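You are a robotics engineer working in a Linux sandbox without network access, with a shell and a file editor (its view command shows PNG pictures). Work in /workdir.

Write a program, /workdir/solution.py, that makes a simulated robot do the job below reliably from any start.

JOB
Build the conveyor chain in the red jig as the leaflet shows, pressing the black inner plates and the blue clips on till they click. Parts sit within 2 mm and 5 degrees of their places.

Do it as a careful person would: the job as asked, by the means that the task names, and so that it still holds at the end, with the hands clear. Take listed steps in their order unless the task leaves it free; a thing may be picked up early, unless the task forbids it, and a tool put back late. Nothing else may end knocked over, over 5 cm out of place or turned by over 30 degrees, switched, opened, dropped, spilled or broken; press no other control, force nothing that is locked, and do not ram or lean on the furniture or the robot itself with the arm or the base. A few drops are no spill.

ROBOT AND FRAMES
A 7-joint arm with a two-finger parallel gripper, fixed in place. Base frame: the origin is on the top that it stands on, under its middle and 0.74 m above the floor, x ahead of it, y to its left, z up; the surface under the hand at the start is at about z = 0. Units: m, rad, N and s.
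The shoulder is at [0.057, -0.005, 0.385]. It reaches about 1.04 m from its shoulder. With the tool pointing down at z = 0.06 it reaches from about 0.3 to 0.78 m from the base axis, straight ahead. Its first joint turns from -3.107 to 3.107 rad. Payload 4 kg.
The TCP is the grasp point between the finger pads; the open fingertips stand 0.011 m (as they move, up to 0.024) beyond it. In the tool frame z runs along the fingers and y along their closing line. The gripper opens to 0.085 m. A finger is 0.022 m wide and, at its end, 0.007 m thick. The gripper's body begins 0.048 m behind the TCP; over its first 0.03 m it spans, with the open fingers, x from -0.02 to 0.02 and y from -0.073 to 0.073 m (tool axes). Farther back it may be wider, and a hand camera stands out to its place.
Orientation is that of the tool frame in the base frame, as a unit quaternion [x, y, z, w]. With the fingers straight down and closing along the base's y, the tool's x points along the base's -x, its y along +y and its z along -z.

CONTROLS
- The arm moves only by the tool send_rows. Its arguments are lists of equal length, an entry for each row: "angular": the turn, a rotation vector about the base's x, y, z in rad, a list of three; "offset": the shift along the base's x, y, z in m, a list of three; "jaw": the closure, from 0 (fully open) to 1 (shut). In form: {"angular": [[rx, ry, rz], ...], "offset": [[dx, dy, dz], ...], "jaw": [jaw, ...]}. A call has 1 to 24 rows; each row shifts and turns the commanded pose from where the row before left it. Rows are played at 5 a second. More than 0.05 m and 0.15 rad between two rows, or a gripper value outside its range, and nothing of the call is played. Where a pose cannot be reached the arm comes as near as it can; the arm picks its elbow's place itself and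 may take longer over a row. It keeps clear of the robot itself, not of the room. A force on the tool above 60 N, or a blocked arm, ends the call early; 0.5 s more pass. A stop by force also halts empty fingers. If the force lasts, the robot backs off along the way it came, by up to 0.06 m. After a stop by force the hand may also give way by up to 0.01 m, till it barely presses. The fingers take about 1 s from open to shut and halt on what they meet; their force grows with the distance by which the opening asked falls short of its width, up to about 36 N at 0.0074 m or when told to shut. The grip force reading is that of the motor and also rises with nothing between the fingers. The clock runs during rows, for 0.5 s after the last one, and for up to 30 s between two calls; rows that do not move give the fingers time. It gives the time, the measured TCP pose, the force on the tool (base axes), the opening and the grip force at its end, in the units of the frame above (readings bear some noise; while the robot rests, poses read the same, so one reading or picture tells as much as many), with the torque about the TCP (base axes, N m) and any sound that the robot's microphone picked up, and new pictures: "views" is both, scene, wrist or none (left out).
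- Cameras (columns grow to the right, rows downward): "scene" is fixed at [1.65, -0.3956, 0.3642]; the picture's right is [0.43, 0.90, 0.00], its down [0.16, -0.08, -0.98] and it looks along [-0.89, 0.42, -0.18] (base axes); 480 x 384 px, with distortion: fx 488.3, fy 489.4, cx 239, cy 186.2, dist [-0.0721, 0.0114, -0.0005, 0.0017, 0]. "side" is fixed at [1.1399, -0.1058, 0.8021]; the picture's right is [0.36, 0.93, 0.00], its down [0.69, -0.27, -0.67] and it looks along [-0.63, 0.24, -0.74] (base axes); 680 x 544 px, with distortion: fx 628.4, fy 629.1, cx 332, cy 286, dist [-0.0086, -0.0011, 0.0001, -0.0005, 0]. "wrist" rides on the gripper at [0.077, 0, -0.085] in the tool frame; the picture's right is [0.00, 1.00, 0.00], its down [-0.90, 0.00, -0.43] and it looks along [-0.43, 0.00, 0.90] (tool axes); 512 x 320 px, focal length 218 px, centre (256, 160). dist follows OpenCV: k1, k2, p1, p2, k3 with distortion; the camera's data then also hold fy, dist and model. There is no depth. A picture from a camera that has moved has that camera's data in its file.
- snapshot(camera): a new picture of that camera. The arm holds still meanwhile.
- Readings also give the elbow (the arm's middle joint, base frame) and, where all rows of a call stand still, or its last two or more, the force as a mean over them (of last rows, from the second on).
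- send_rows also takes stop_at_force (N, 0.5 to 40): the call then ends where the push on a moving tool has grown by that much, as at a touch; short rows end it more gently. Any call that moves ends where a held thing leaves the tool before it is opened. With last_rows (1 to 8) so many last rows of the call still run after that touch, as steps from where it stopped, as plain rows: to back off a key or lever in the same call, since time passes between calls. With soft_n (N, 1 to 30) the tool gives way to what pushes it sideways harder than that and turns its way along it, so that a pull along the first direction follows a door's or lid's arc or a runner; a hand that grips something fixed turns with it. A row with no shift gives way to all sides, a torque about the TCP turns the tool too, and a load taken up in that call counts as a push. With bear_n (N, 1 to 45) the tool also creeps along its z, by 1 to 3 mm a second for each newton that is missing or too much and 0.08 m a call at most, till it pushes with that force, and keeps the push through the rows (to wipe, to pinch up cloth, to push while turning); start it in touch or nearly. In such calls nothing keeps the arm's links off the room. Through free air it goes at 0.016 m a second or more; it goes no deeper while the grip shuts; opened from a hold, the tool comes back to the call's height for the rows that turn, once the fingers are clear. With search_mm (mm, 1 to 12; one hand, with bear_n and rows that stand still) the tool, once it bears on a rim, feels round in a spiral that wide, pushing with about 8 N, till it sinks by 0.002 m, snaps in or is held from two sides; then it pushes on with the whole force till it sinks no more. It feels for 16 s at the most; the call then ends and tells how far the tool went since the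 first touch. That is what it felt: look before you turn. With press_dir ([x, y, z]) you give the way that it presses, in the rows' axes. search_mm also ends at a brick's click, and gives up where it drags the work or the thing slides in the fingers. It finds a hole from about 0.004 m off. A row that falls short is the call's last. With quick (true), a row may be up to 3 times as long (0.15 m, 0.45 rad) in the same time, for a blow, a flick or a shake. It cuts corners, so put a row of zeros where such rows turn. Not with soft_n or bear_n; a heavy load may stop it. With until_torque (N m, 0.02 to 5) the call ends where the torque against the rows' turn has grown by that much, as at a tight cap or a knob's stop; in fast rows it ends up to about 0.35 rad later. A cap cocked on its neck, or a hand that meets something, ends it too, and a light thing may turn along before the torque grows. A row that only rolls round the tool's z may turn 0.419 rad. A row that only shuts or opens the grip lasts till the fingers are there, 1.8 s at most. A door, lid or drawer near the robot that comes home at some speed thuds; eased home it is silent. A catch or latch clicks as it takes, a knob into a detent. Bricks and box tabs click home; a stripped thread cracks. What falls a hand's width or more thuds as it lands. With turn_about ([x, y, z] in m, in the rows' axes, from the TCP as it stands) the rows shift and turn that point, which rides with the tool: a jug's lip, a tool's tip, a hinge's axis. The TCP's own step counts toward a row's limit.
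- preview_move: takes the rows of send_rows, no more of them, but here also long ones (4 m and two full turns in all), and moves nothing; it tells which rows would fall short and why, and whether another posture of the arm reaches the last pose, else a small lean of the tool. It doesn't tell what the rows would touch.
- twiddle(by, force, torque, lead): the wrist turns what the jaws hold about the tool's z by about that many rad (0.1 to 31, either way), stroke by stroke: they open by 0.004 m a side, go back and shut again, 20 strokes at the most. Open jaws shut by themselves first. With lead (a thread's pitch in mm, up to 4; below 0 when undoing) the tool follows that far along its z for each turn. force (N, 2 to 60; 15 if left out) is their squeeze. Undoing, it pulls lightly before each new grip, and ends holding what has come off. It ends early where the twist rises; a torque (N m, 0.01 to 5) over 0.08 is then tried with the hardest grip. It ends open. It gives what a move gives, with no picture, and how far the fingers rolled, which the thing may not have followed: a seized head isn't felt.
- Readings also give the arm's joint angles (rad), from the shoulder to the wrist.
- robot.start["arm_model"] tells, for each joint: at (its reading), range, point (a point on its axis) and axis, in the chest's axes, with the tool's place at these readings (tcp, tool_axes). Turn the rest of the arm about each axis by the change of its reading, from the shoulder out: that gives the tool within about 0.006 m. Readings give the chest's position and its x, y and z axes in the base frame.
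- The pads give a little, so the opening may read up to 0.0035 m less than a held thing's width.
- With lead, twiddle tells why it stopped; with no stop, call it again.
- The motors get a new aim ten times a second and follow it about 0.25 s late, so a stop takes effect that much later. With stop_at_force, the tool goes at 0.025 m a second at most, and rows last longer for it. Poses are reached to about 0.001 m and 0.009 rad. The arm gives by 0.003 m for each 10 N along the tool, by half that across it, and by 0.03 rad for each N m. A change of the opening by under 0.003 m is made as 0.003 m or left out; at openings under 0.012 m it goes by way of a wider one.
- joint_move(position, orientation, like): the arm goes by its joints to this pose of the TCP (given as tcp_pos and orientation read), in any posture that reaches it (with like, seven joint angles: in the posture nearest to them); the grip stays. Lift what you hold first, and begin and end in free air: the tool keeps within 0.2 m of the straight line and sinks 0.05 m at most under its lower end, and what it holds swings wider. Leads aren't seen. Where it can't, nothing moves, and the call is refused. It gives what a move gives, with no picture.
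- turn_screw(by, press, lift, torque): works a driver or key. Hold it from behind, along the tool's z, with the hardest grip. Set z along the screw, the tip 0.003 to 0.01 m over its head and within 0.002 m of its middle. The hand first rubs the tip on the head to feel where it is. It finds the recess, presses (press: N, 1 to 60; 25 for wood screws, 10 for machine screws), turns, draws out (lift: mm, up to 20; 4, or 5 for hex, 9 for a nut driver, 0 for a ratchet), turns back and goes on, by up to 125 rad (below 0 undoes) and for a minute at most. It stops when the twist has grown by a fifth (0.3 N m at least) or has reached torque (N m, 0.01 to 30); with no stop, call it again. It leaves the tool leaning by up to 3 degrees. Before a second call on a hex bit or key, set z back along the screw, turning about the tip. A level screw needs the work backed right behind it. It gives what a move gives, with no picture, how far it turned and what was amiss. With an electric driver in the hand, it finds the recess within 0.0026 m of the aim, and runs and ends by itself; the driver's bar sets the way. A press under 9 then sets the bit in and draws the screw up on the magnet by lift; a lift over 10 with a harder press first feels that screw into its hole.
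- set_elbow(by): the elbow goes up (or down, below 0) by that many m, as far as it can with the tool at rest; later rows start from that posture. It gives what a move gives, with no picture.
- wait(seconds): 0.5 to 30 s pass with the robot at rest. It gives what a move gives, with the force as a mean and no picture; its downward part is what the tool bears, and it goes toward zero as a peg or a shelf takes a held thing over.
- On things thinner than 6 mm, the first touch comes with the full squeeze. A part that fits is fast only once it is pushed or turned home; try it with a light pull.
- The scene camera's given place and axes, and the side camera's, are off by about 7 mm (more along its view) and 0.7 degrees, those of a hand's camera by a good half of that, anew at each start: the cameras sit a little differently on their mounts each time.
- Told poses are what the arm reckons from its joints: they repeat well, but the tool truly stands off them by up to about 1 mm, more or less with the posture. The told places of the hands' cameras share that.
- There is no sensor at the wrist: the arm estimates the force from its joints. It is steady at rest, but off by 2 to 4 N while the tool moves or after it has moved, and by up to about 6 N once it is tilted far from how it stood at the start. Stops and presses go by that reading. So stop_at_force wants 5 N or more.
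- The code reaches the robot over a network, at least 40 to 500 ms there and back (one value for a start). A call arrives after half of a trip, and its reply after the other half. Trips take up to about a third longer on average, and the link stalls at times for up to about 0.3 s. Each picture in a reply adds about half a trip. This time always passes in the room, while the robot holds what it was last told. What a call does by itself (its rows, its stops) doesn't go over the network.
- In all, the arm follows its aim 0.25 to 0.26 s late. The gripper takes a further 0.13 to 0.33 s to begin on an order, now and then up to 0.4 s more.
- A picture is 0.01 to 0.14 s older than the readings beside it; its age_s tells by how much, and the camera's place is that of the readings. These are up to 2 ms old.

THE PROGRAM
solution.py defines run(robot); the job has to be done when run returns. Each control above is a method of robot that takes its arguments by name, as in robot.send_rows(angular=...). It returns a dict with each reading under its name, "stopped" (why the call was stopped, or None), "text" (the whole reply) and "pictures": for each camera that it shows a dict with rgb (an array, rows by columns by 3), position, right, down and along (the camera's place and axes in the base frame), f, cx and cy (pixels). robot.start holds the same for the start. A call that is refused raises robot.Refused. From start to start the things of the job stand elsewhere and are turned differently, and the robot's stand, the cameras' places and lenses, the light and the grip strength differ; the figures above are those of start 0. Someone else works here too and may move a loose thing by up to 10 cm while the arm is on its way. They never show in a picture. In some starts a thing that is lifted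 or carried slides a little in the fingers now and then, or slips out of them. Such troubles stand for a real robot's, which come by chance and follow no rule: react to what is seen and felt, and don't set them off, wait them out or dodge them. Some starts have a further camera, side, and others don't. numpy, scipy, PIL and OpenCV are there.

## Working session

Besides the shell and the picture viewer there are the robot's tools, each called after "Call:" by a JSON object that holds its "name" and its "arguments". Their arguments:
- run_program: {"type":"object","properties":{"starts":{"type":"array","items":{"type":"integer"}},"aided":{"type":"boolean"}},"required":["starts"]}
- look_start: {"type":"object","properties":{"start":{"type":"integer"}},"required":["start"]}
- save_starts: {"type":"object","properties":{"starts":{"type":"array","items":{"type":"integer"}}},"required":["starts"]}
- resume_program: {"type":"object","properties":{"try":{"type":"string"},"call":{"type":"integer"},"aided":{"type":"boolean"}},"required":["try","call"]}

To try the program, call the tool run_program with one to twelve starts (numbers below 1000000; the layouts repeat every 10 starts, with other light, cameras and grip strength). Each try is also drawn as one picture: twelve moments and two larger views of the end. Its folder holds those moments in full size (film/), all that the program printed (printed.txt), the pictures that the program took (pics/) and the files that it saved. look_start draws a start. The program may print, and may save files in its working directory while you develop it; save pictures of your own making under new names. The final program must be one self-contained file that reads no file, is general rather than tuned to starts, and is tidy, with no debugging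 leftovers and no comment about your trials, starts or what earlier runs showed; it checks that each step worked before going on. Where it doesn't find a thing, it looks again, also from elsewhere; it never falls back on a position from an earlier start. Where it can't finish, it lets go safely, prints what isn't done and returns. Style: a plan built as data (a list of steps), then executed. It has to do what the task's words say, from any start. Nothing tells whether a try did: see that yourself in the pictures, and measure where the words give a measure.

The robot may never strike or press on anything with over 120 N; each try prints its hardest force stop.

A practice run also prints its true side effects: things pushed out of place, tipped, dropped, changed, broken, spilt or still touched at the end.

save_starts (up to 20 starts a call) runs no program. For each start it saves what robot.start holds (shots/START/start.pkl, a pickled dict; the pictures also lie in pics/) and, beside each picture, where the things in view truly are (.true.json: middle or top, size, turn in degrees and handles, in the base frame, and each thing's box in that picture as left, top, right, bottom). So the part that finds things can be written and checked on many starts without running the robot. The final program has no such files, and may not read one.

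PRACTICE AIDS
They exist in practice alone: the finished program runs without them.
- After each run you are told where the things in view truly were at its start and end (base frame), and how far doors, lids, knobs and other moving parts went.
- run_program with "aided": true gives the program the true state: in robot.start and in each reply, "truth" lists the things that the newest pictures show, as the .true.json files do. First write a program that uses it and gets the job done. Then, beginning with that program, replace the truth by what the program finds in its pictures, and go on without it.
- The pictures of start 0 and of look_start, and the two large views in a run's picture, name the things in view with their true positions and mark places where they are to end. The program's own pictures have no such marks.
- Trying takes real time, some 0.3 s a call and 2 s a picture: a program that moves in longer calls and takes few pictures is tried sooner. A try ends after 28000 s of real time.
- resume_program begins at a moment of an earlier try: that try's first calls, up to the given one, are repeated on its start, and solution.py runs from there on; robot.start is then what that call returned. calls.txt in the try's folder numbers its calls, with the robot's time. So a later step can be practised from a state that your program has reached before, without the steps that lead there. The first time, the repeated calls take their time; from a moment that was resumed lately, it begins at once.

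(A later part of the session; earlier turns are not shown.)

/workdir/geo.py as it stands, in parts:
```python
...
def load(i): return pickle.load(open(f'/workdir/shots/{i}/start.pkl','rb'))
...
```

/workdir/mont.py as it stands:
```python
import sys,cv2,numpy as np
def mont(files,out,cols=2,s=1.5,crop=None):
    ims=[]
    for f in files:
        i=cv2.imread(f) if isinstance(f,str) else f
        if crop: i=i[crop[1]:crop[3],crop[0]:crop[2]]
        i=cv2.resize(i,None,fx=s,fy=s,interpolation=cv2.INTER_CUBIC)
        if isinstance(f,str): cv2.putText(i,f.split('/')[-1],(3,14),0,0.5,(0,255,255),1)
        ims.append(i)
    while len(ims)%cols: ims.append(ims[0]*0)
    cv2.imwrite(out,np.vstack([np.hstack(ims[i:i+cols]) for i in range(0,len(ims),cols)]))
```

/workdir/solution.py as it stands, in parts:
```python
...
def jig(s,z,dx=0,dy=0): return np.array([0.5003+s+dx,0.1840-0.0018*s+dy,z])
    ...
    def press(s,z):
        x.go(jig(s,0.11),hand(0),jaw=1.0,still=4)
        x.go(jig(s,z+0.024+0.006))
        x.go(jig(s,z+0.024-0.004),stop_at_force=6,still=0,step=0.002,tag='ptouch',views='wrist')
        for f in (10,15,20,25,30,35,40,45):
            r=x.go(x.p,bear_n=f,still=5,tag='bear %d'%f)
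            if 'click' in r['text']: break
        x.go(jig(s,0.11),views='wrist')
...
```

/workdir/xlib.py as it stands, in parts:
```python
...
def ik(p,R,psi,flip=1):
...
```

View /workdir/tmp/a.png

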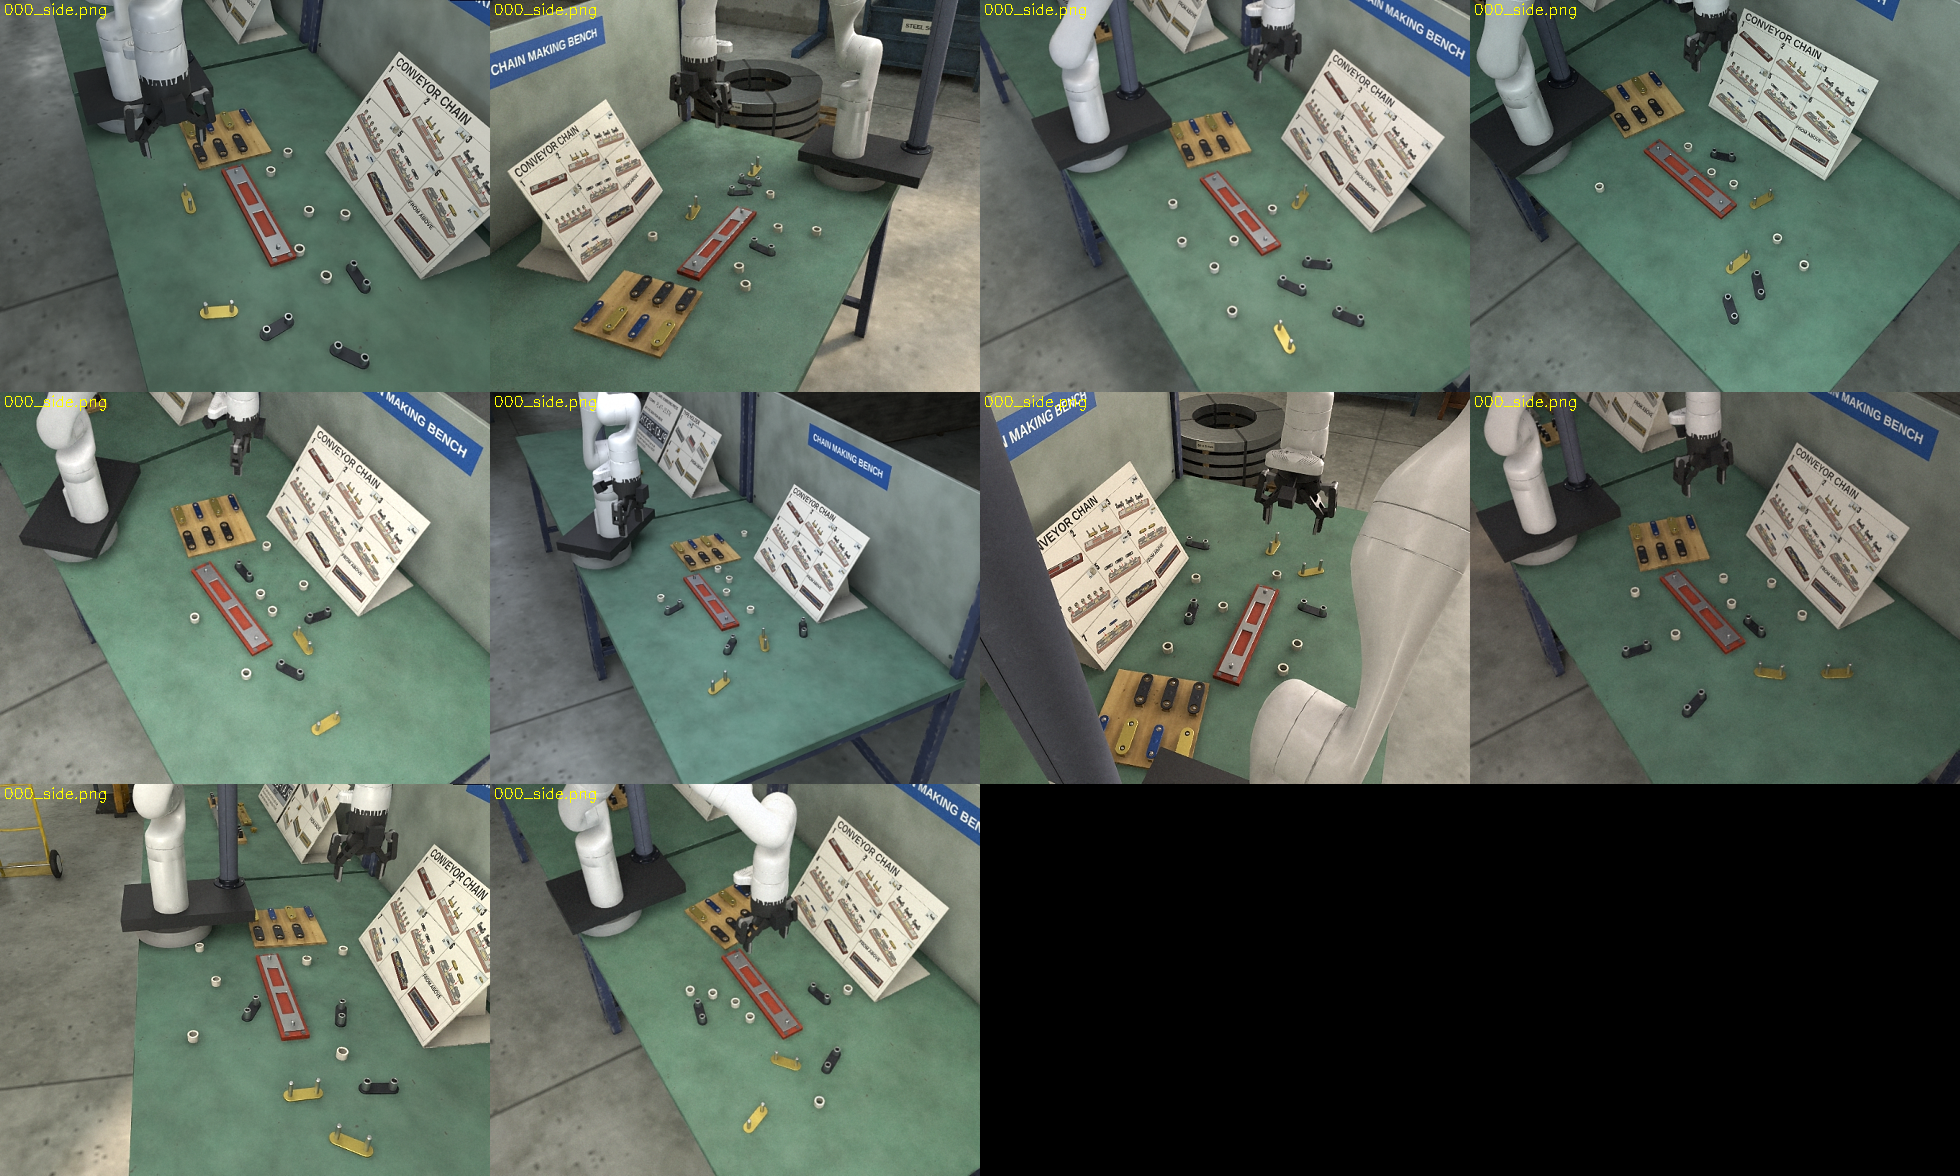

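View /workdir/tmp/b.png

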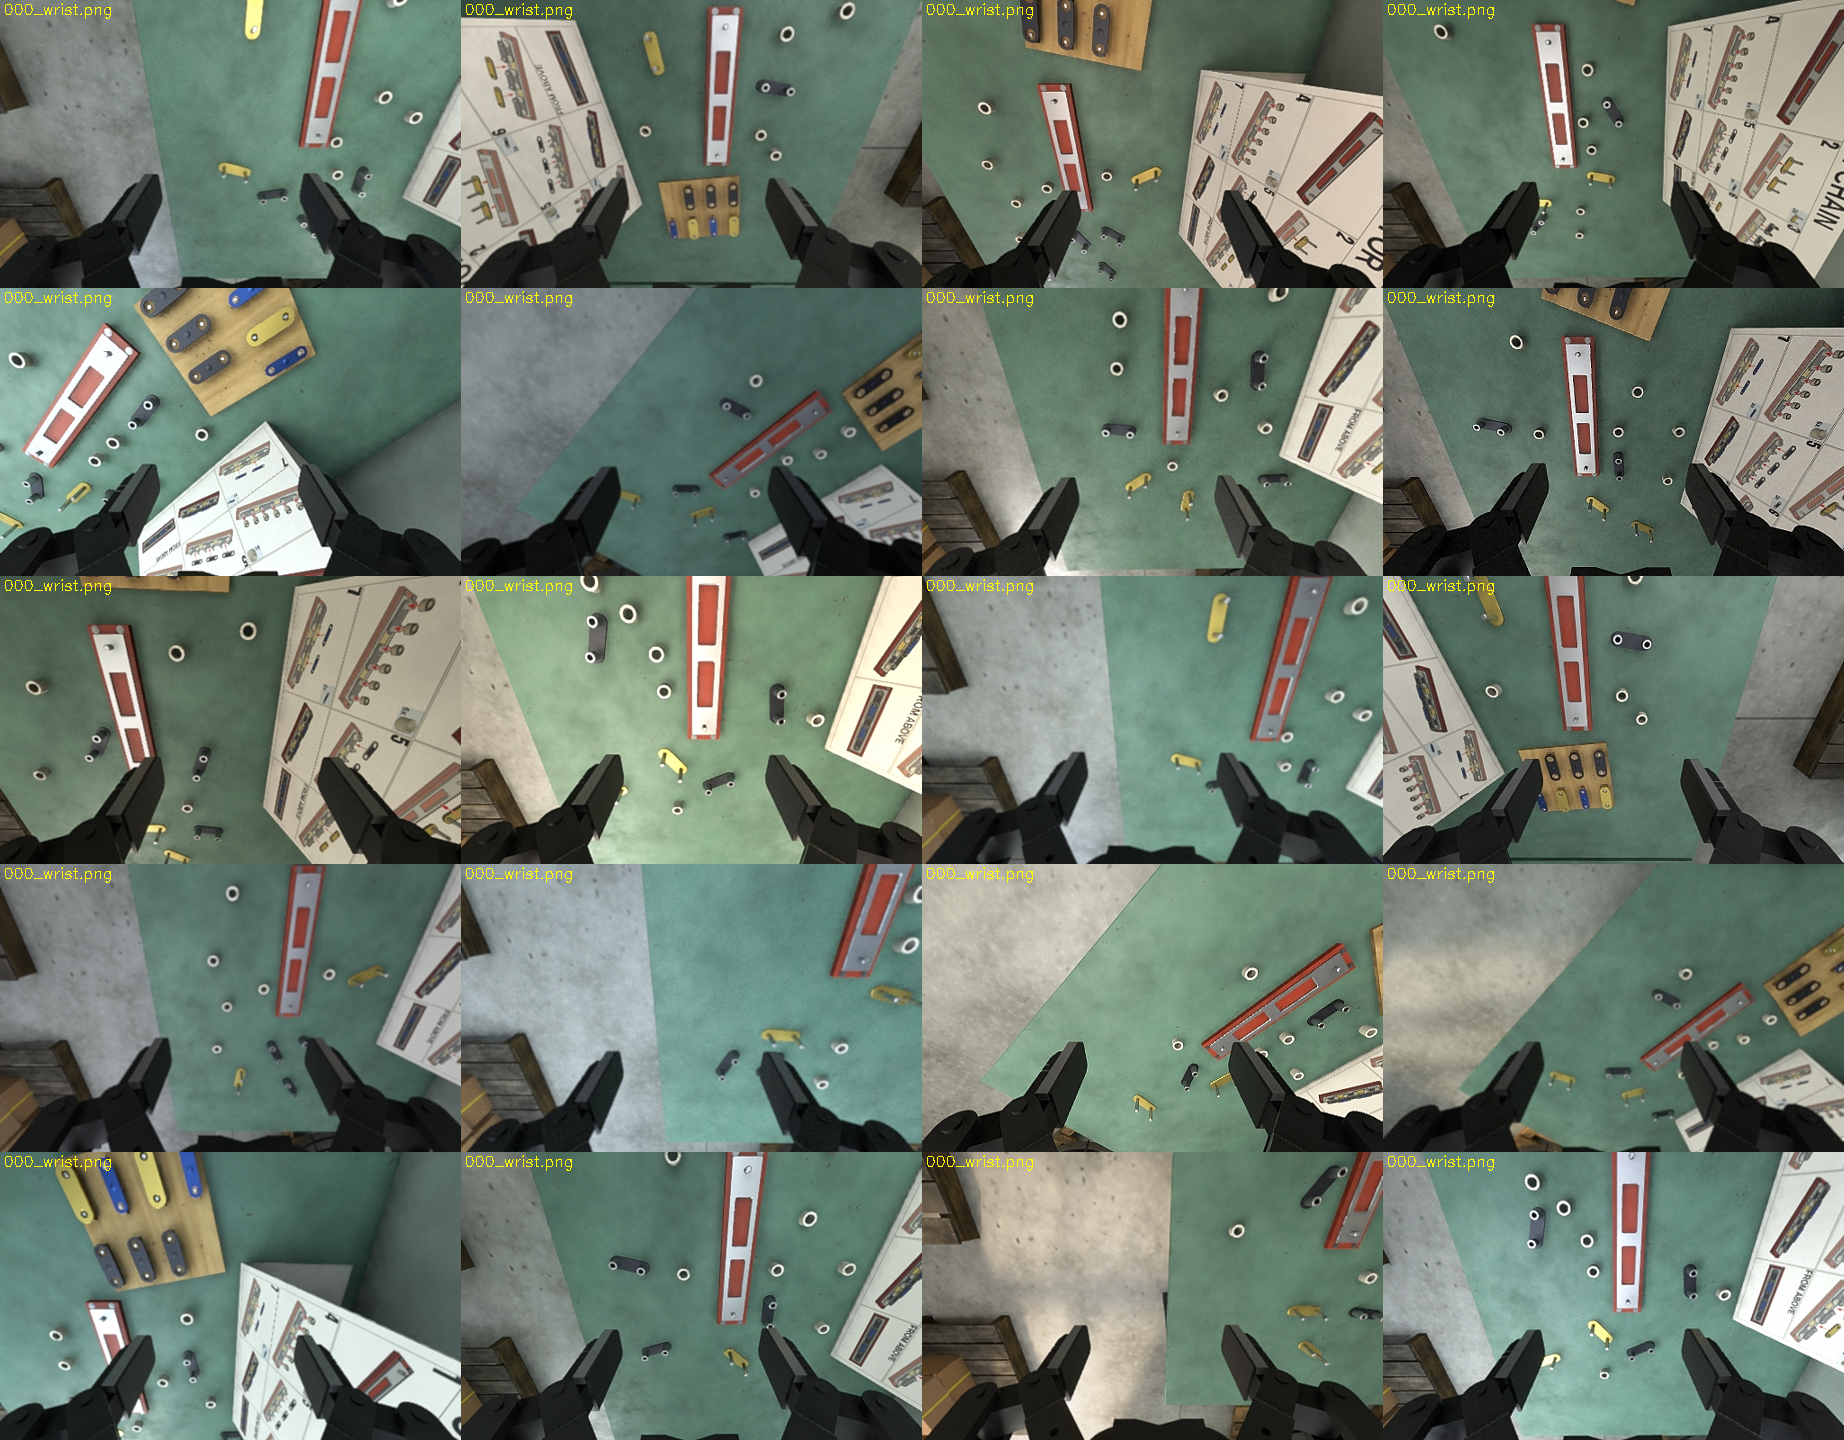

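```bash
cd /workdir; python -c "
import pickle,cv2,numpy as np
from mont import mont
log=pickle.load(open('runs/006_start0/log.pkl','rb'))
V=[(t,r) for t,r in log if 'wrist' in r.get('pictures',{})]
print(len(log),log[-1][1]['t'])
print([(i,t[:8],round(r['tcp_pos'][2]*1000)) for i,(t,r) in enumerate(V)])
sel=[3,9,24,29,42,56,57,66,67,76,79,84]
mont([V[i][1]['pictures']['wrist']['rgb'][...,::-1].copy() for i in sel],'tmp/a.png',3,1.25)
print(V[3][1].keys(),V[3][1]['pictures']['wrist'].keys()); print(V[3][1]['text'])
"; ls -la --time-style=full-iso runs/006_start0 | head; ls -la --time-style=full-iso runs/006_start0/pics | sed -n '4p;$p'
```

```text
227 380.6
[(0, 'start', 297), (1, 'go', 110), (2, 'go', 44), (3, 'touch 0 ', 40), (4, 'go', 110), (5, 'go', 111), (6, 'go', 43), (7, 'touch 0 ', 40), (8, 'go', 110), (9, 'go', 110), (10, 'go', 81), (11, 'touch 0 ', 42), (12, 'go', 81), (13, 'touch 0.', 41), (14, 'go', 80), (15, 'touch -0', 41), (16, 'go', 81), (17, 'touch 0.', 41), (18, 'go', 81), (19, 'touch 0 ', 41), (20, 'go', 82), (21, 'touch 0 ', 41), (22, 'go', 81), (23, 'touch 0 ', 41), (24, 'go', 110), (25, 'go', 110), (26, 'go', 81), (27, 'touch 0 ', 43), (28, 'go', 111), (29, 'go', 110), (30, 'go', 82), (31, 'touch 0 ', 47), (32, 'go', 82), (33, 'touch 0 ', 47), (34, 'go', 82), (35, 'touch 0 ', 67), (36, 'go', 82), (37, 'touch 0 ', 67), (38, 'go', 81), (39, 'touch 0 ', 47), (40, 'go', 110), (41, 'go', 110), (42, 'go', 82), (43, 'touch 0 ', 47), (44, 'go', 110), (45, 'go', 110), (46, 'go', 82), (47, 'touch 0 ', 66), (48, 'go', 110), (49, 'go', 111), (50, 'go', 82), (51, 'touch 0 ', 47), (52, 'go', 110), (53, 'go', 110), (54, 'go', 73), (55, 'touch 0 ', 58), (56, 'go', 72), (57, 'touch 0 ', 58), (58, 'go', 73), (59, 'touch 0 ', 57), (60, 'go', 72), (61, 'touch 0 ', 58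), (62, 'go', 109), (63, 'ptouch', 66), (64, 'go', 88), (65, 'go', 110), (66, 'go', 74), (67, 'touch 0 ', 57), (68, 'go', 110), (69, 'ptouch', 66), (70, 'go', 92), (71, 'go', 92), (72, 'go', 56), (73, 'touch 0 ', 56), (74, 'go', 75), (75, 'touch 0 ', 56), (76, 'go', 74), (77, 'touch 0 ', 57), (78, 'go', 75), (79, 'touch 0 ', 57), (80, 'go', 110), (81, 'go', 111), (82, 'go', 78), (83, 'touch 0 ', 73), (84, 'go', 78), (85, 'touch 0 ', 70), (86, 'go', 77), (87, 'touch 0 ', 73), (88, 'go', 77), (89, 'touch 0 ', 72), (90, 'go', 110), (91, 'ptouch', 73), (92, 'go', 89)]
dict_keys(['stopped', 'text', 't', 'tcp_pos', 'orientation', 'ft_force', 'torque', 'finger_gap', 'gripper_force', 'joint angles', 'elbow', "joints allow a turn about the tool's z of", 'chest position', 'chest axes', 'stopped in row 5', 'truth', 'pictures']) dict_keys(['position', 'right', 'down', 'along', 'f', 'cx', 'cy', 'age_s', 'rgb'])
t: 21.6
tcp_pos: [0.4497, 0.184, 0.04]
orientation: [1.0, 0.0, 0.0, -0.001]
ft_force: [0.7, 1.8, 0.8]
torque: [-0.24, 0.37, 0.09]
finger_gap: 0.0248
gripper_force: 35.3
joint angles: [0.319, 0.911, -0.171, 1.909, 0.396, 0.353, -0.799]
elbow: [0.377, 0.0989, 0.6441]
joints allow a turn about the tool's z of: [3.665, -4.538]
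chest position: [-0.0001, -0.0001, 0.3848]
chest axes: [[1.0, 0.0, 0.0], [0.0, 1.0, 0.0], [0.0, 0.0, 1.0]]
stopped in row 5: the force on the tool changed by as much as was asked; the commanded pose now lies on the row's line, as far along as the tool got
total 48384
drwxr-xr-x 4 agent agent     4096 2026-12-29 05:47:43.122435216 +0000 .
drwxr-xr-x 7 agent agent     4096 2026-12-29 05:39:14.334416620 +0000 ..
-rw-r--r-- 1 agent agent     4814 1970-01-01 00:00:00.000000000 +0000 calls.txt
drwxr-xr-x 2 agent agent     4096 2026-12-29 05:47:43.106435215 +0000 film
-rw-r--r-- 1 agent agent  1293365 1970-01-01 00:00:00.000000000 +0000 film.png
-rw-r--r-- 1 agent agent 48201202 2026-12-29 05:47:33.314434857 +0000 log.pkl
drwxr-xr-x 2 agent agent    12288 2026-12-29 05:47:33.282597702 +0000 pics
-rw-r--r-- 1 agent agent    11968 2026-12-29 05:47:33.286434856 +0000 printed.txt
-rw-r--r-- 1 agent agent     3094 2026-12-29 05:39:14.341306391 +0000 solution.py
-rw-r--r-- 1 agent agent    275 1970-01-01 00:00:00.000000000 +0000 000_scene.json
-rw-r--r-- 1 agent agent 225488 1970-01-01 00:00:00.000000000 +0000 265_wrist.png
```

View /workdir/tmp/a.png

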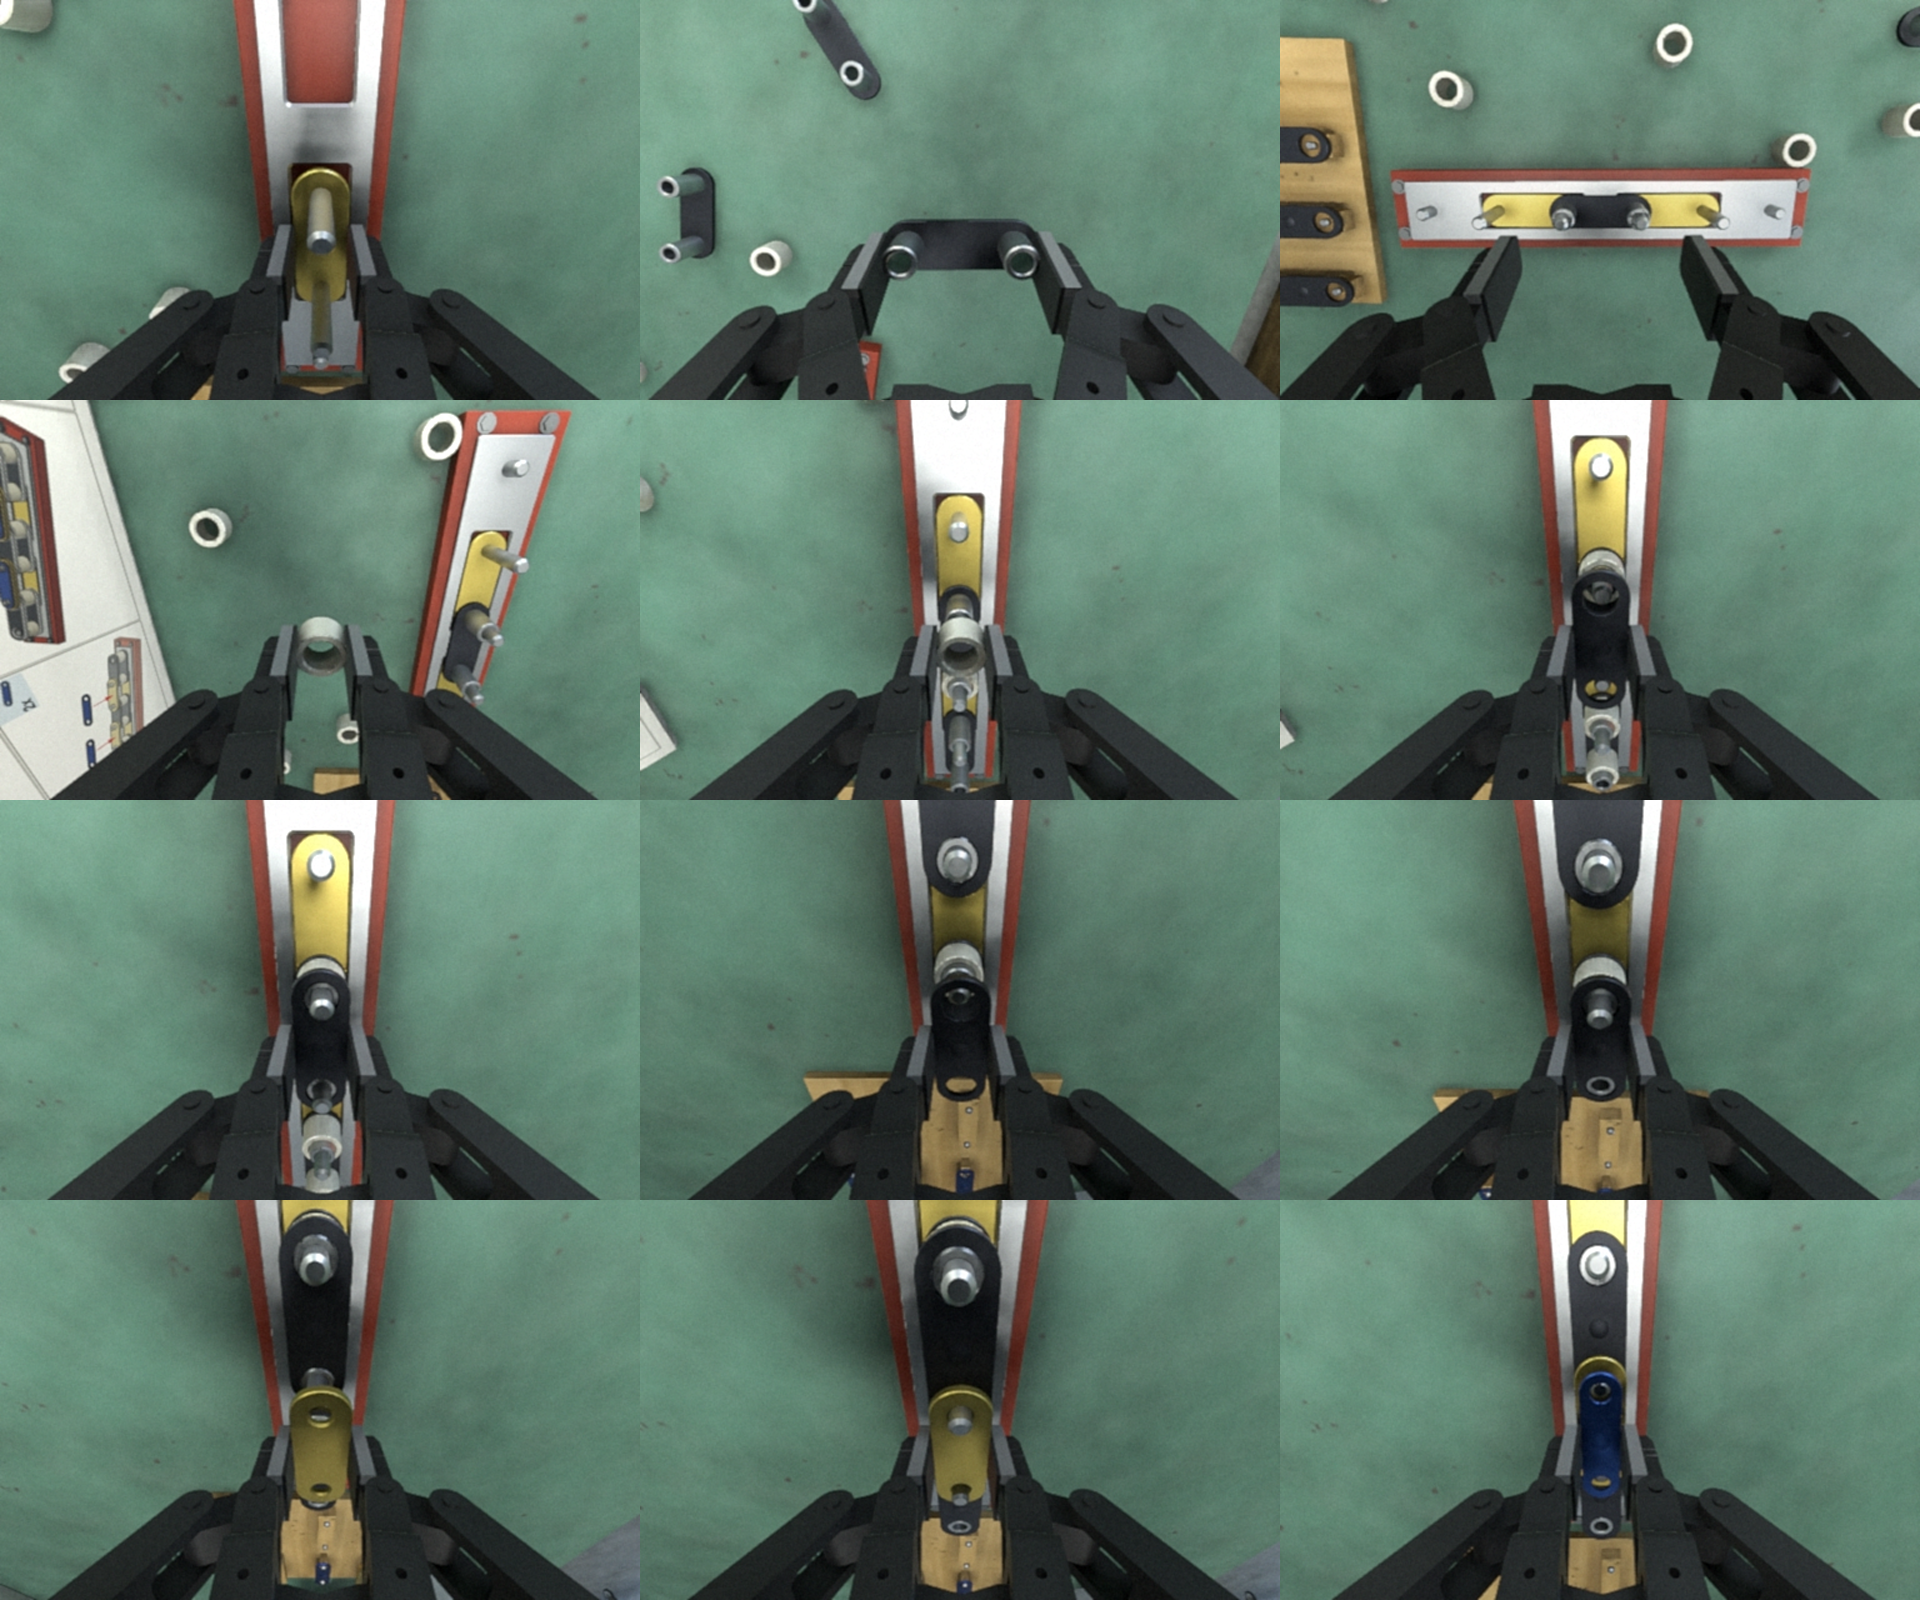

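```bash
cd /workdir; df -h . | tail -1; python - <<'E'
import json,numpy as np
from geo import load
for i in (3,13,8,18,1,11):
    s=load(i);T={}
    for c in ('side','scene','wrist'):
        for t in json.load(open(f'shots/{i}/pics/000_{c}.true.json'))['things']: T[(t['name'][:5],tuple(t['centre'][:2]))]=t['yaw']
    print(i,s['tcp_pos'],[k for k in sorted(T) if k[0] in('bush ','outer')])
print([ (i,np.round(load(i)['tcp_pos'],2).tolist()) for i in range(20)])
E
head -30 runs/006_start0/calls.txt; cat runs/006_start0/pics/265_wrist.json; grep -n -i "snap" runs/006_start0/printed.txt | head
```

```text
/dev/vda        252G  1.6G   80G   2% /
3 [0.3699, 0.3478, 0.3424] [('bush ', (0.413, 0.355)), ('bush ', (0.747, 0.046)), ('bush ', (0.751, 0.137)), ('outer', (0.025, 0.25)), ('outer', (0.05, 0.357))]
13 [0.5426, -0.0295, 0.245] [('bush ', (0.413, 0.355)), ('bush ', (0.747, 0.046)), ('bush ', (0.751, 0.137)), ('outer', (0.025, 0.25)), ('outer', (0.05, 0.357))]
8 [0.2684, 0.419, 0.2515] [('bush ', (0.4, 0.159)), ('bush ', (0.447, 0.353)), ('bush ', (0.657, 0.357)), ('outer', (-0.004, 0.234)), ('outer', (-0.001, 0.344))]
18 [0.4998, -0.1335, 0.3044] [('bush ', (0.4, 0.159)), ('bush ', (0.447, 0.353)), ('bush ', (0.657, 0.357)), ('outer', (-0.004, 0.234)), ('outer', (-0.001, 0.344))]
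1 [0.4889, -0.2376, 0.3206] [('bush ', (0.2, -0.246)), ('bush ', (0.265, -0.245)), ('bush ', (0.479, -0.077)), ('outer', (0.842, -0.128)), ('outer', (0.853, -0.238))]
11 [0.533, -0.1087, 0.2937] [('bush ', (0.2, -0.247)), ('bush ', (0.265, -0.245)), ('bush ', (0.479, -0.077)), ('outer', (0.842, -0.129)), ('outer', (0.853, -0.238))]
[(0, [0.54, 0.01, 0.3]), (1, [0.49, -0.24, 0.32]), (2, [0.32, 0.42, 0.3]), (3, [0.37, 0.35, 0.34]), (4, [0.45, 0.12, 0.26]), (5, [0.33, -0.32, 0.34]), (6, [0.53, 0.13, 0.3]), (7, [0.42, 0.3, 0.32]), (8, [0.27, 0.42, 0.25]), (9, [0.54, 0.21, 0.25]), (10, [0.51, -0.06, 0.29]), (11, [0.53, -0.11, 0.29]), (12, [0.45, 0.1, 0.35]), (13, [0.54, -0.03, 0.24]), (14, [0.38, -0.39, 0.29]), (15, [0.29, -0.36, 0.35]), (16, [0.26, 0.41, 0.25]), (17, [0.49, 0.15, 0.28]), (18, [0.5, -0.13, 0.3]), (19, [0.51, 0.21, 0.3])]
1 9.8 s joint_move
2 10.7 s send_rows
3 11.7 s send_rows
4 13.1 s send_rows
5 15.0 s send_rows
6 16.4 s send_rows
7 18.0 s send_rows
8 19.1 s send_rows
9 20.1 s send_rows
10 21.6 s send_rows
11 23.4 s send_rows
12 24.6 s send_rows
13 25.6 s send_rows
14 28.4 s send_rows
15 29.9 s send_rows
16 31.9 s send_rows
17 33.4 s send_rows
18 36.2 s send_rows
19 37.4 s send_rows
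20 38.3 s send_rows
21 39.9 s send_rows
22 41.7 s send_rows
23 43.0 s send_rows
24 44.0 s send_rows
25 46.2 s send_rows
26 47.5 s send_rows
27 49.5 s send_rows
28 50.9 s send_rows
29 53.7 s send_rows
30 54.8 s send_rows
{"position": [0.5265, 0.1828, 0.1749], "right": [-0.0016, -1.0, -0.0019], "down": [-0.9019, 0.0007, 0.432], "along": [-0.432, 0.0024, -0.9019], "f": 217.8, "cx": 256.0, "cy": 160.0, "age_s": 0.042}67:bear 20 z 0.064 e [-0.4 -0.4 -1. ] [-2. -2. -4.] F [-4.3, -3.4, 20.0] [-0.05, 0.59, 0.05] gap 0.0  ['heard: snap']
81:bear 20 z 0.0642 e [-0.6  0.2 -1. ] [-2.  2. -6.] F [-4.2, -1.5, 19.7] [0.17, 0.07, 0.0] gap 0.0  ['heard: snap', 'stops so far: 1, the hardest at 60 N']
110:bear 20 z 0.0711 e [-0.2 -0.5 -1.1] [ 2. -2.  0.] F [-3.8, -1.3, 21.5] [-0.05, 0.4, 0.13] gap 0.0  ['heard: snap', 'stops so far: 1, the hardest at 60 N']
```

```bash
mkdir -p /workdir/src; cd /workdir; cat > src/a_geometry.py <<'E'
"""Builds the conveyor chain in the red jig.

The wrist camera surveys the bench and is calibrated on the empty jig. The plan is a list of
steps, one for each part and each press. A part is found, gripped, measured in the fingers
against the jig, let down by touch and checked in a picture; a press has to be heard to snap.

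Poses are 4 x 4 matrices in the base frame; lengths are in m, angles in rad, forces in N.
"""
from collections import namedtuple
from dataclasses import dataclass
from itertools import product

import cv2
import numpy as np
from scipy.spatial.transform import Rotation

inv = np.linalg.inv


class Failure(Exception):
    """An action did not have the effect that it should have."""


# ---------------------------------------------------------------------------- frames

def shift(x=0.0, y=0.0, z=0.0):
    x, y, z = np.broadcast_arrays(x, y, z)
    pose = np.tile(np.eye(4), x.shape + (1, 1))
    pose[..., :3, 3] = np.stack([x, y, z], -1)
    return pose


def turn(axis, angle):
    i, j = {"x": (1, 2), "y": (2, 0), "z": (0, 1)}[axis]
    pose = np.tile(np.eye(4), np.shape(angle) + (1, 1))
    pose[..., i, i] = pose[..., j, j] = np.cos(angle)
    pose[..., j, i] = np.sin(angle)
    pose[..., i, j] = -np.sin(angle)
    return pose


def flat(x, y, yaw, z=0.0):
    """The pose of something that lies level."""
    return shift(x, y, z) @ turn("z", yaw)


def hand(yaw, pitch):
    """Fingers down, the camera on the side that yaw points to; pitch swings the fingers that way."""
    return turn("z", yaw) @ turn("x", np.pi) @ turn("y", pitch)


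def nudge(step):
    """The pose made of three shifts and a rotation vector."""
    pose = shift(*step[:3])
    pose[:3, :3] = Rotation.from_rotvec(step[3:6]).as_matrix()
    return pose


def offset(pose):
    """The inverse of nudge."""
    return np.r_[pose[:3, 3], Rotation.from_matrix(pose[:3, :3]).as_rotvec()]


def carry(pose, points):
    """Points given in the frame of a pose (or of each of many), in the frame around it."""
    return points @ np.swapaxes(pose[..., :3, :3], -1, -2) + pose[..., None, :3, 3]


def place_of(pose):
    return pose[..., :3, 3]


def yaw_of(pose):
    return np.arctan2(-pose[..., 0, 1], pose[..., 1, 1])


def apart(a, b):
    """The level distance between two poses."""
    return np.linalg.norm(a[..., :2, 3] - b[..., :2, 3], axis=-1)


def wrap(angle, period=2 * np.pi):
    return (angle + period / 2) % period - period / 2


def ramp(value, zero, one):
    return np.clip((value - zero) / (one - zero), 0.0, 1.0)


def grid(*axes):
    """All combinations of the values on the axes, as one flat array for each axis."""
    return [a.ravel() for a in np.meshgrid(*axes, indexing="ij")]


class Box:
    """An obstacle, given by its extent along the axes of a pose."""

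    def __init__(self, x, y, z, pose=np.eye(4)):
        low, high = np.array([x, y, z], float).T
        self.half = (high - low) / 2
        self.into = inv(pose @ shift(*(high + low) / 2))

    def distance(self, points):
        beyond = np.abs(points @ self.into[:3, :3].T + self.into[:3, 3]) - self.half
        return np.linalg.norm(np.maximum(beyond, 0), axis=-1)

    def hides(self, eye, points):
        """Whether the lines from the eye to the points run through the box."""
        start = self.into[:3, :3] @ eye + self.into[:3, 3]
        along = (points - eye) @ self.into[:3, :3].T + 1e-12
        a, b = (-self.half - start) / along, (self.half - start) / along
        return np.maximum(np.minimum(a, b).max(-1), 0) < np.minimum(np.maximum(a, b).min(-1), 1)


E
cat > src/b_arm.py <<'E'
# ---------------------------------------------------------------------------- the robot

SHOULDER = np.array([0.06, 0.0, 0.385])
UPPER_ARM, FOREARM, WRIST_TO_TCP = 0.4208, 0.3143, 0.3095
JOINT_LOW = np.array([-3.05, -2.19, -3.05, 0.04, -3.05, -2.04, -3.05])
JOINT_HIGH = np.array([3.05, 2.19, 3.05, 2.53, 3.05, 2.04, 3.05])
OPEN = 0.0852
STAND = [
    Box((-0.085, 0.123), (-0.133, 0.213), (0.07, 0.10)),    # the shelf that bears the arm
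    Box((-0.10, 0.10), (-0.10, 0.10), (0.0, 0.07)),         # its foot
    Box((0.01, 0.11), (-0.05, 0.05), (0.10, 0.44)),         # the arm's first link
    Box((-0.09, -0.015), (0.135, 0.205), (0.10, 1.2)),      # the post on the shelf
]


def fingertip(gap):
    """How far the fingertips stand beyond the TCP at an opening."""
    return np.sqrt(0.05715 ** 2 - (gap / 2 - 0.0057) ** 2) - 0.033


def hand_balls(gap):
    """The fingers and the rest of the hand, each as balls (x, y, z, radius) in the tool frame."""
    tip, half = fingertip(gap), gap / 2
    fingers, body = [], []
    for side, x in product((-1, 1), (-0.007, 0.0, 0.007)):
        fingers += [(x, side * (half + r), tip - back, r)
                    for back, r in ((0.004, 0.004), (0.012, 0.004), (0.021, 0.005), (0.033, 0.008))]
    for side in (-1, 1):
        body += [(0, side * (half + 0.012), tip - 0.054, 0.019),
                 (0, side * 0.052, -0.07, 0.022), (0, side * 0.02, -0.07, 0.022),
                 (0.078, side * 0.014, -0.095, 0.022), (0.06, side * 0.022, -0.15, 0.028),
                 (-0.036, side * 0.012, -0.09, 0.024), (-0.036, side * 0.012, -0.115, 0.024)]
    body += [(0.045, 0, -0.10, 0.022)] + [(0, 0, -z, 0.048) for z in np.arange(0.12, 0.33, 0.04)]
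    return np.array(fingers), np.array(body)


def clearance(poses, balls, boxes):
    """For each pose of the tool, the least distance between the balls and the boxes."""
    centres = carry(poses, balls[:, :3])
    return np.min([(box.distance(centres) - balls[:, 3]).min(-1) for box in boxes], axis=0)


def strain(joints):
    """Grows as the joints come near their limits, and is endless beyond them."""
    room = np.minimum(joints - JOINT_LOW, JOINT_HIGH - joints)
    wanted = np.array([0.3, 0.3, 0.3, 0.35, 1.2, 0.4, 1.2])
    cost = (np.maximum(1 - room / wanted, 0) ** 2).sum(-1) * 4
    return np.where((room > 0.07).all(-1), cost, np.inf)


def postures(poses):
    """For each pose of the tool, the easiest joint angles and their cost (endless out of reach)."""
    swivel, flip = grid(np.linspace(-0.6, 0.6, 7), (1.0, -1.0))
    poses = poses[..., None, :, :]
    reach = place_of(poses) - WRIST_TO_TCP * poses[..., :3, 2] - SHOULDER
    span = np.linalg.norm(reach, axis=-1, keepdims=True)
    out = reach / span
    up = np.array([0, 0, 1.0]) - out * out[..., 2:]
    up /= np.linalg.norm(up, axis=-1, keepdims=True)
    ahead = np.clip((span ** 2 + UPPER_ARM ** 2 - FOREARM ** 2) / (2 * span), -UPPER_ARM, UPPER_ARM)
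    aside = np.cos(swivel)[:, None] * up + np.sin(swivel)[:, None] * np.cross(up, out)
    elbow = ahead * out + np.sqrt(UPPER_ARM ** 2 - ahead ** 2) * aside
    q1 = np.arctan2(elbow[..., 1], elbow[..., 0])
    q2 = np.arccos(np.clip(elbow[..., 2] / UPPER_ARM, -1, 1))
    frame = turn("z", q1) @ turn("y", q2)
    forearm = np.einsum("...ji,...j->...i", frame[..., :3, :3], reach - elbow)
    q3 = -np.arctan2(forearm[..., 1], forearm[..., 0])
    q4 = np.arctan2(np.hypot(forearm[..., 0], forearm[..., 1]), forearm[..., 2])
    frame = frame @ turn("z", -q3) @ turn("y", q4)
    wrist = np.swapaxes(frame, -1, -2) @ poses @ turn("z", np.pi)
    q5 = -np.arctan2(flip * wrist[..., 1, 2], flip * wrist[..., 0, 2])
    q6 = flip * np.arccos(np.clip(wrist[..., 2, 2], -1, 1))
    q7 = -np.arctan2(flip * wrist[..., 2, 1], -flip * wrist[..., 2, 0])
    joints = np.stack([q1, q2, q3, q4, q5, q6, q7], -1)
    cost = strain(joints) + swivel ** 2 + 0.1 * q5 ** 2 + 0.05 * q7 ** 2
    best = cost.argmin(-1)[..., None]
    return np.take_along_axis(joints, best[..., None], -2)[..., 0, :], cost.min(-1)


def bearing(poses):
    """The direction in which poses lie from the shoulder."""
    return np.arctan2(poses[..., 1, 3] - SHOULDER[1], poses[..., 0, 3] - SHOULDER[0])


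def line(start, end, step=0.03):
    """Poses along a straight move, a row apart. The hand turns the way that keeps the wrist free."""
    yaws = [yaw_of(pose @ turn("x", np.pi)) for pose in (start, end)]
    leans = [turn("z", -yaw) @ pose for yaw, pose in zip(yaws, (start, end))]
    first, last = [b + wrap(yaw - b) for yaw, b in zip(yaws, (bearing(start), bearing(end)))]
    tilt = Rotation.from_matrix(leans[1][:3, :3] @ leans[0][:3, :3].T).as_rotvec()
    way = place_of(end) - place_of(start)
    count = max(1, np.linalg.norm(way) / step, np.hypot(last - first, np.linalg.norm(tilt)) / 0.12)
    share = np.linspace(0, 1, int(np.ceil(count)) + 1)[1:]
    poses = turn("z", first + share * (last - first))
    poses[:, :3, :3] @= Rotation.from_rotvec(share[:, None] * tilt).as_matrix() @ leans[0][:3, :3]
    poses[:, :3, 3] = place_of(start) + share[:, None] * way
    return poses


def lines(corners):
    return np.concatenate([line(a, b) for a, b in zip(corners, corners[1:])])


class Arm:
    """Sends poses to the robot as rows, and keeps track of the pose that it has been told."""

    def __init__(self, robot):
        self.robot = robot
        self.reply = robot.start
        self.aim = self.pose
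        self.opening = OPEN

    @property
    def pose(self):
        pose = shift(*self.reply["tcp_pos"])
        pose[:3, :3] = Rotation.from_quat(self.reply["orientation"]).as_matrix()
        return pose

    @property
    def gap(self):
        return self.reply["finger_gap"]

    def rows(self, poses):
        before = np.concatenate([self.aim[None], poses[:-1]])
        turns = Rotation.from_matrix(poses[:, :3, :3] @ np.swapaxes(before[:, :3, :3], 1, 2))
        return dict(angular=turns.as_rotvec().round(6).tolist(),
                    offset=(place_of(poses) - place_of(before)).round(6).tolist(),
                    jaw=[float(ramp(self.opening, OPEN, 0.0002))] * len(poses))

    def send(self, poses, **options):
        self.reply = self.robot.send_rows(**self.rows(poses), **options)
        self.aim = poses[-1]

    def follow(self, poses, rest=1, views="none"):
        """Moves through free air. Anything that ends the move early is a failure."""
        poses = np.concatenate([poses] + [poses[-1:]] * rest)
        for first in range(0, len(poses), 24):
            self.send(poses[first:first + 24], views=views if first + 24 >= len(poses) else "none")
            miss = offset(inv(self.aim) @ self.pose)
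            if self.reply["stopped"] or np.abs(miss[:3]).max() > 0.008 or np.abs(miss[3:]).max() > 0.05:
                self.aim = self.pose
                raise Failure(self.reply["stopped"] or "the arm fell short of its aim")

    def move(self, pose, step=0.03, **options):
        self.follow(line(self.aim, pose, step), **options)

    def feel(self, pose, force):
        """Moves straight toward a pose until the tool touches something. Tells whether it did."""
        start, way = self.aim, place_of(pose) - place_of(self.aim)
        length = np.linalg.norm(way)
        self.send(line(start, pose, max(0.003, length / 23)), stop_at_force=force)
        if self.reply["stopped"]:
            self.aim = shift(*way * (way @ (place_of(self.pose) - place_of(start))) / length ** 2) @ start
        return bool(self.reply["stopped"])

    def set_fingers(self, opening):
        self.opening = min(opening, OPEN)
        self.send(np.array([self.aim] * 3))

    def swing(self, pose):
        """Goes to a pose by the joints, and so takes on the easiest posture for it."""
        self.reply = self.robot.joint_move(
            position=place_of(pose).tolist(),
            orientation=Rotation.from_matrix(pose[:3, :3]).as_quat().tolist(),
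            like=postures(pose)[0].tolist())
        self.aim = self.pose if self.reply["stopped"] else pose


E
cat > build.sh <<'E'
#!/bin/sh
# dev: build core.py from src/*.py, and solution.py = core + optional tail
cd /workdir; cat src/[a-z]_*.py > core.py; cat core.py $1 > solution.py
E
chmod +x build.sh; ./build.sh; OMP_NUM_THREADS=1 python - <<'E'
import sys,time;sys.path.insert(0,'/workdir')
from core import *
import xlib
np.set_printoptions(precision=3,suppress=True)
for p,y,t in (([.5,.1,.05],.3,.1),([.2,.2,.05],0,-.3),([.9,.1,.03],0,.6),([1,.1,.03],0,.1),([.13,.064,.03],0,-.6)):
    T=shift(*p)@hand(y,t);print(postures(T),xlib.ik(p,xlib.hand(y,t),0))
y,t=grid(np.linspace(-3,3,24),np.linspace(-.8,.8,17));T=shift(.5,.2,.03)@hand(y,t)
t0=time.time();postures(T);print(time.time()-t0);f,b=hand_balls(.04);t0=time.time();clearance(T,np.r_[f,b],STAND*5);print(time.time()-t0)
L=line(T[5],shift(.3,.3,.2)@hand(1,.3));print(len(L),L[-1]-shift(.3,.3,.2)@hand(1,.3))
E
```

```text
(array([ 0.218,  0.87 ,  0.   ,  1.952, -0.038,  0.22 ,  0.118]), np.float64(0.000840974221727107)) [ 0.218  0.87   0.     1.952 -0.038  0.22   0.118]
(array([ 0.713,  0.859, -0.   ,  2.323, -0.809,  0.27 ,  0.1  ]), np.float64(0.7339324102408573)) [ 0.713  0.859 -0.     2.323 -0.809  0.27   0.1  ]
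(array([ 0.149,  1.384,  0.   ,  0.788,  0.226,  0.384, -0.333]), np.float64(0.010668480912592182)) [ 0.149  1.384  0.     0.788  0.226  0.384 -0.333]
(array([ 0.11 ,  1.622, -2.678,  0.   ,  2.689,  1.42 , -0.111]), np.float64(inf)) None
(array([ 0.256,  1.103, -0.   ,  2.439, -0.667,  0.233,  0.442]), np.float64(2.251995322583599)) [ 0.256  1.103 -0.     2.439 -0.667  0.233  0.442]
0.007145881652832031
0.011675834655761719
20 [[ 0. -0. -0.  0.]
 [ 0.  0. -0.  0.]
 [-0. -0.  0.  0.]
 [ 0.  0.  0.  0.]]
```

```bash
cd /workdir; python - <<'E'
import numpy as np
from geo import load
from scipy.spatial.transform import Rotation as Rot
for i in range(20):
    s=load(i);p=s['pictures']['wrist'];R=Rot.from_quat(s['orientation']).as_matrix()
    print(i,p['rgb'].shape,p['f'],p['cx'],p['cy'],[k for k in p if k in('dist','fy','model')],np.round(R.T@(p['position']-s['tcp_pos']),4),np.round(R.T@p['along'],3),np.round(R.T@p['right'],3))
E
```

```text
0 (320, 512, 3) 217.8 256.0 160.0 [] [ 0.0766 -0.0003 -0.0855] [-0.43  -0.001  0.903] [-0.001  1.     0.   ]
1 (320, 512, 3) 217.8 256.0 160.0 [] [ 0.0772 -0.0007 -0.0854] [-0.431 -0.     0.902] [-0.001  1.    -0.   ]
2 (320, 512, 3) 217.8 256.0 160.0 [] [ 0.0763  0.0002 -0.0858] [-0.43   0.001  0.903] [ 0.002  1.    -0.   ]
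3 (320, 512, 3) 217.8 256.0 160.0 [] [ 0.077   0.0006 -0.0853] [-0.43   0.     0.903] [-0.  1. -0.]
4 (320, 512, 3) 217.8 256.0 160.0 [] [ 0.0773  0.0001 -0.0856] [-0.43   0.     0.903] [ 0.  1. -0.]
5 (320, 512, 3) 217.8 256.0 160.0 [] [ 0.0765  0.0001 -0.0856] [-0.429 -0.001  0.903] [-0.001  1.     0.   ]
6 (320, 512, 3) 217.8 256.0 160.0 [] [ 0.0764 -0.0001 -0.0856] [-0.43  -0.     0.903] [0.001 1.    0.   ]
7 (320, 512, 3) 217.8 256.0 160.0 [] [ 0.0772 -0.0005 -0.0855] [-0.431  0.002  0.902] [-0.001  1.    -0.002]
8 (320, 512, 3) 217.8 256.0 160.0 [] [ 0.0765  0.0005 -0.0854] [-0.429 -0.     0.903] [-0.  1.  0.]
9 (320, 512, 3) 217.8 256.0 160.0 [] [ 0.077  -0.0005 -0.085 ] [-0.432 -0.002  0.902] [-0.001  1.     0.001]
10 (320, 512, 3) 217.8 256.0 160.0 [] [ 0.077   0.     -0.0855] [-0.43   0.002  0.903] [ 0.     1.    -0.002]
11 (320, 512, 3) 217.8 256.0 160.0 [] [ 0.0765 -0.0004 -0.0856] [-0.43   0.001  0.903] [ 0.     1.    -0.002]
12 (320, 512, 3) 217.8 256.0 160.0 [] [ 0.0765  0.0003 -0.0851] [-0.432  0.001  0.902] [ 0.002  1.    -0.001]
13 (320, 512, 3) 217.8 256.0 160.0 [] [ 0.0767  0.0006 -0.0851] [-0.43  -0.     0.903] [-0.  1.  0.]
14 (320, 512, 3) 217.8 256.0 160.0 [] [ 0.0766  0.0002 -0.0853] [-0.433  0.001  0.902] [ 0.     1.    -0.001]
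15 (320, 512, 3) 217.8 256.0 160.0 [] [ 0.0767 -0.0002 -0.0851] [-0.43   0.001  0.903] [ 0.001  1.    -0.   ]
16 (320, 512, 3) 217.8 256.0 160.0 [] [ 0.0771  0.0002 -0.0854] [-0.43   0.     0.903] [-0.002  1.    -0.001]
17 (320, 512, 3) 217.8 256.0 160.0 [] [ 0.0767  0.0003 -0.0856] [-0.43   0.001  0.903] [-0.     1.    -0.001]
18 (320, 512, 3) 217.8 256.0 160.0 [] [ 0.0764  0.     -0.0857] [-0.43  -0.     0.903] [-0.  1.  0.]
19 (320, 512, 3) 217.8 256.0 160.0 [] [ 0.077   0.0001 -0.085 ] [-0.432  0.     0.902] [0.002 1.    0.   ]
```

```bash
cd /workdir; python - <<'E'
import numpy as np,pickle
np.set_printoptions(precision=4,suppress=True)
from scipy.spatial.transform import Rotation as Rot
log=pickle.load(open('runs/006_start0/log.pkl','rb'))
o=[]
for t,s in log:
    if 'wrist' not in s.get('pictures',{}): continue
    p=s['pictures']['wrist'];R=Rot.from_quat(s['orientation']).as_matrix()
    o.append(np.r_[R.T@(p['position']-s['tcp_pos']),R.T@p['along'],R.T@p['right']])
o=np.array(o);print(o[:4]);print(o[1:].mean(0),o[1:].std(0))
print(log[0][1]['pictures']['wrist']['position'],log[0][1]['tcp_pos'])
E
```

```text
[[ 0.0766 -0.0003 -0.0855 -0.4297 -0.0006  0.903  -0.0008  1.      0.0004]
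 [ 0.0773  0.0004 -0.0854 -0.4317 -0.0015  0.9019 -0.0004  1.      0.0014]
 [ 0.0774  0.0005 -0.0857 -0.4317 -0.0014  0.902   0.0001  1.      0.0015]
 [ 0.0773  0.0005 -0.0857 -0.4305 -0.0008  0.9026 -0.0002  1.      0.0008]]
[ 0.0771  0.0004 -0.0856 -0.4308 -0.001   0.9024  0.0001  1.      0.0011] [0.0003 0.0002 0.0002 0.001  0.0008 0.0005 0.0006 0.     0.0008]
[0.4667 0.0066 0.3823] [0.5435, 0.0071, 0.297]
```

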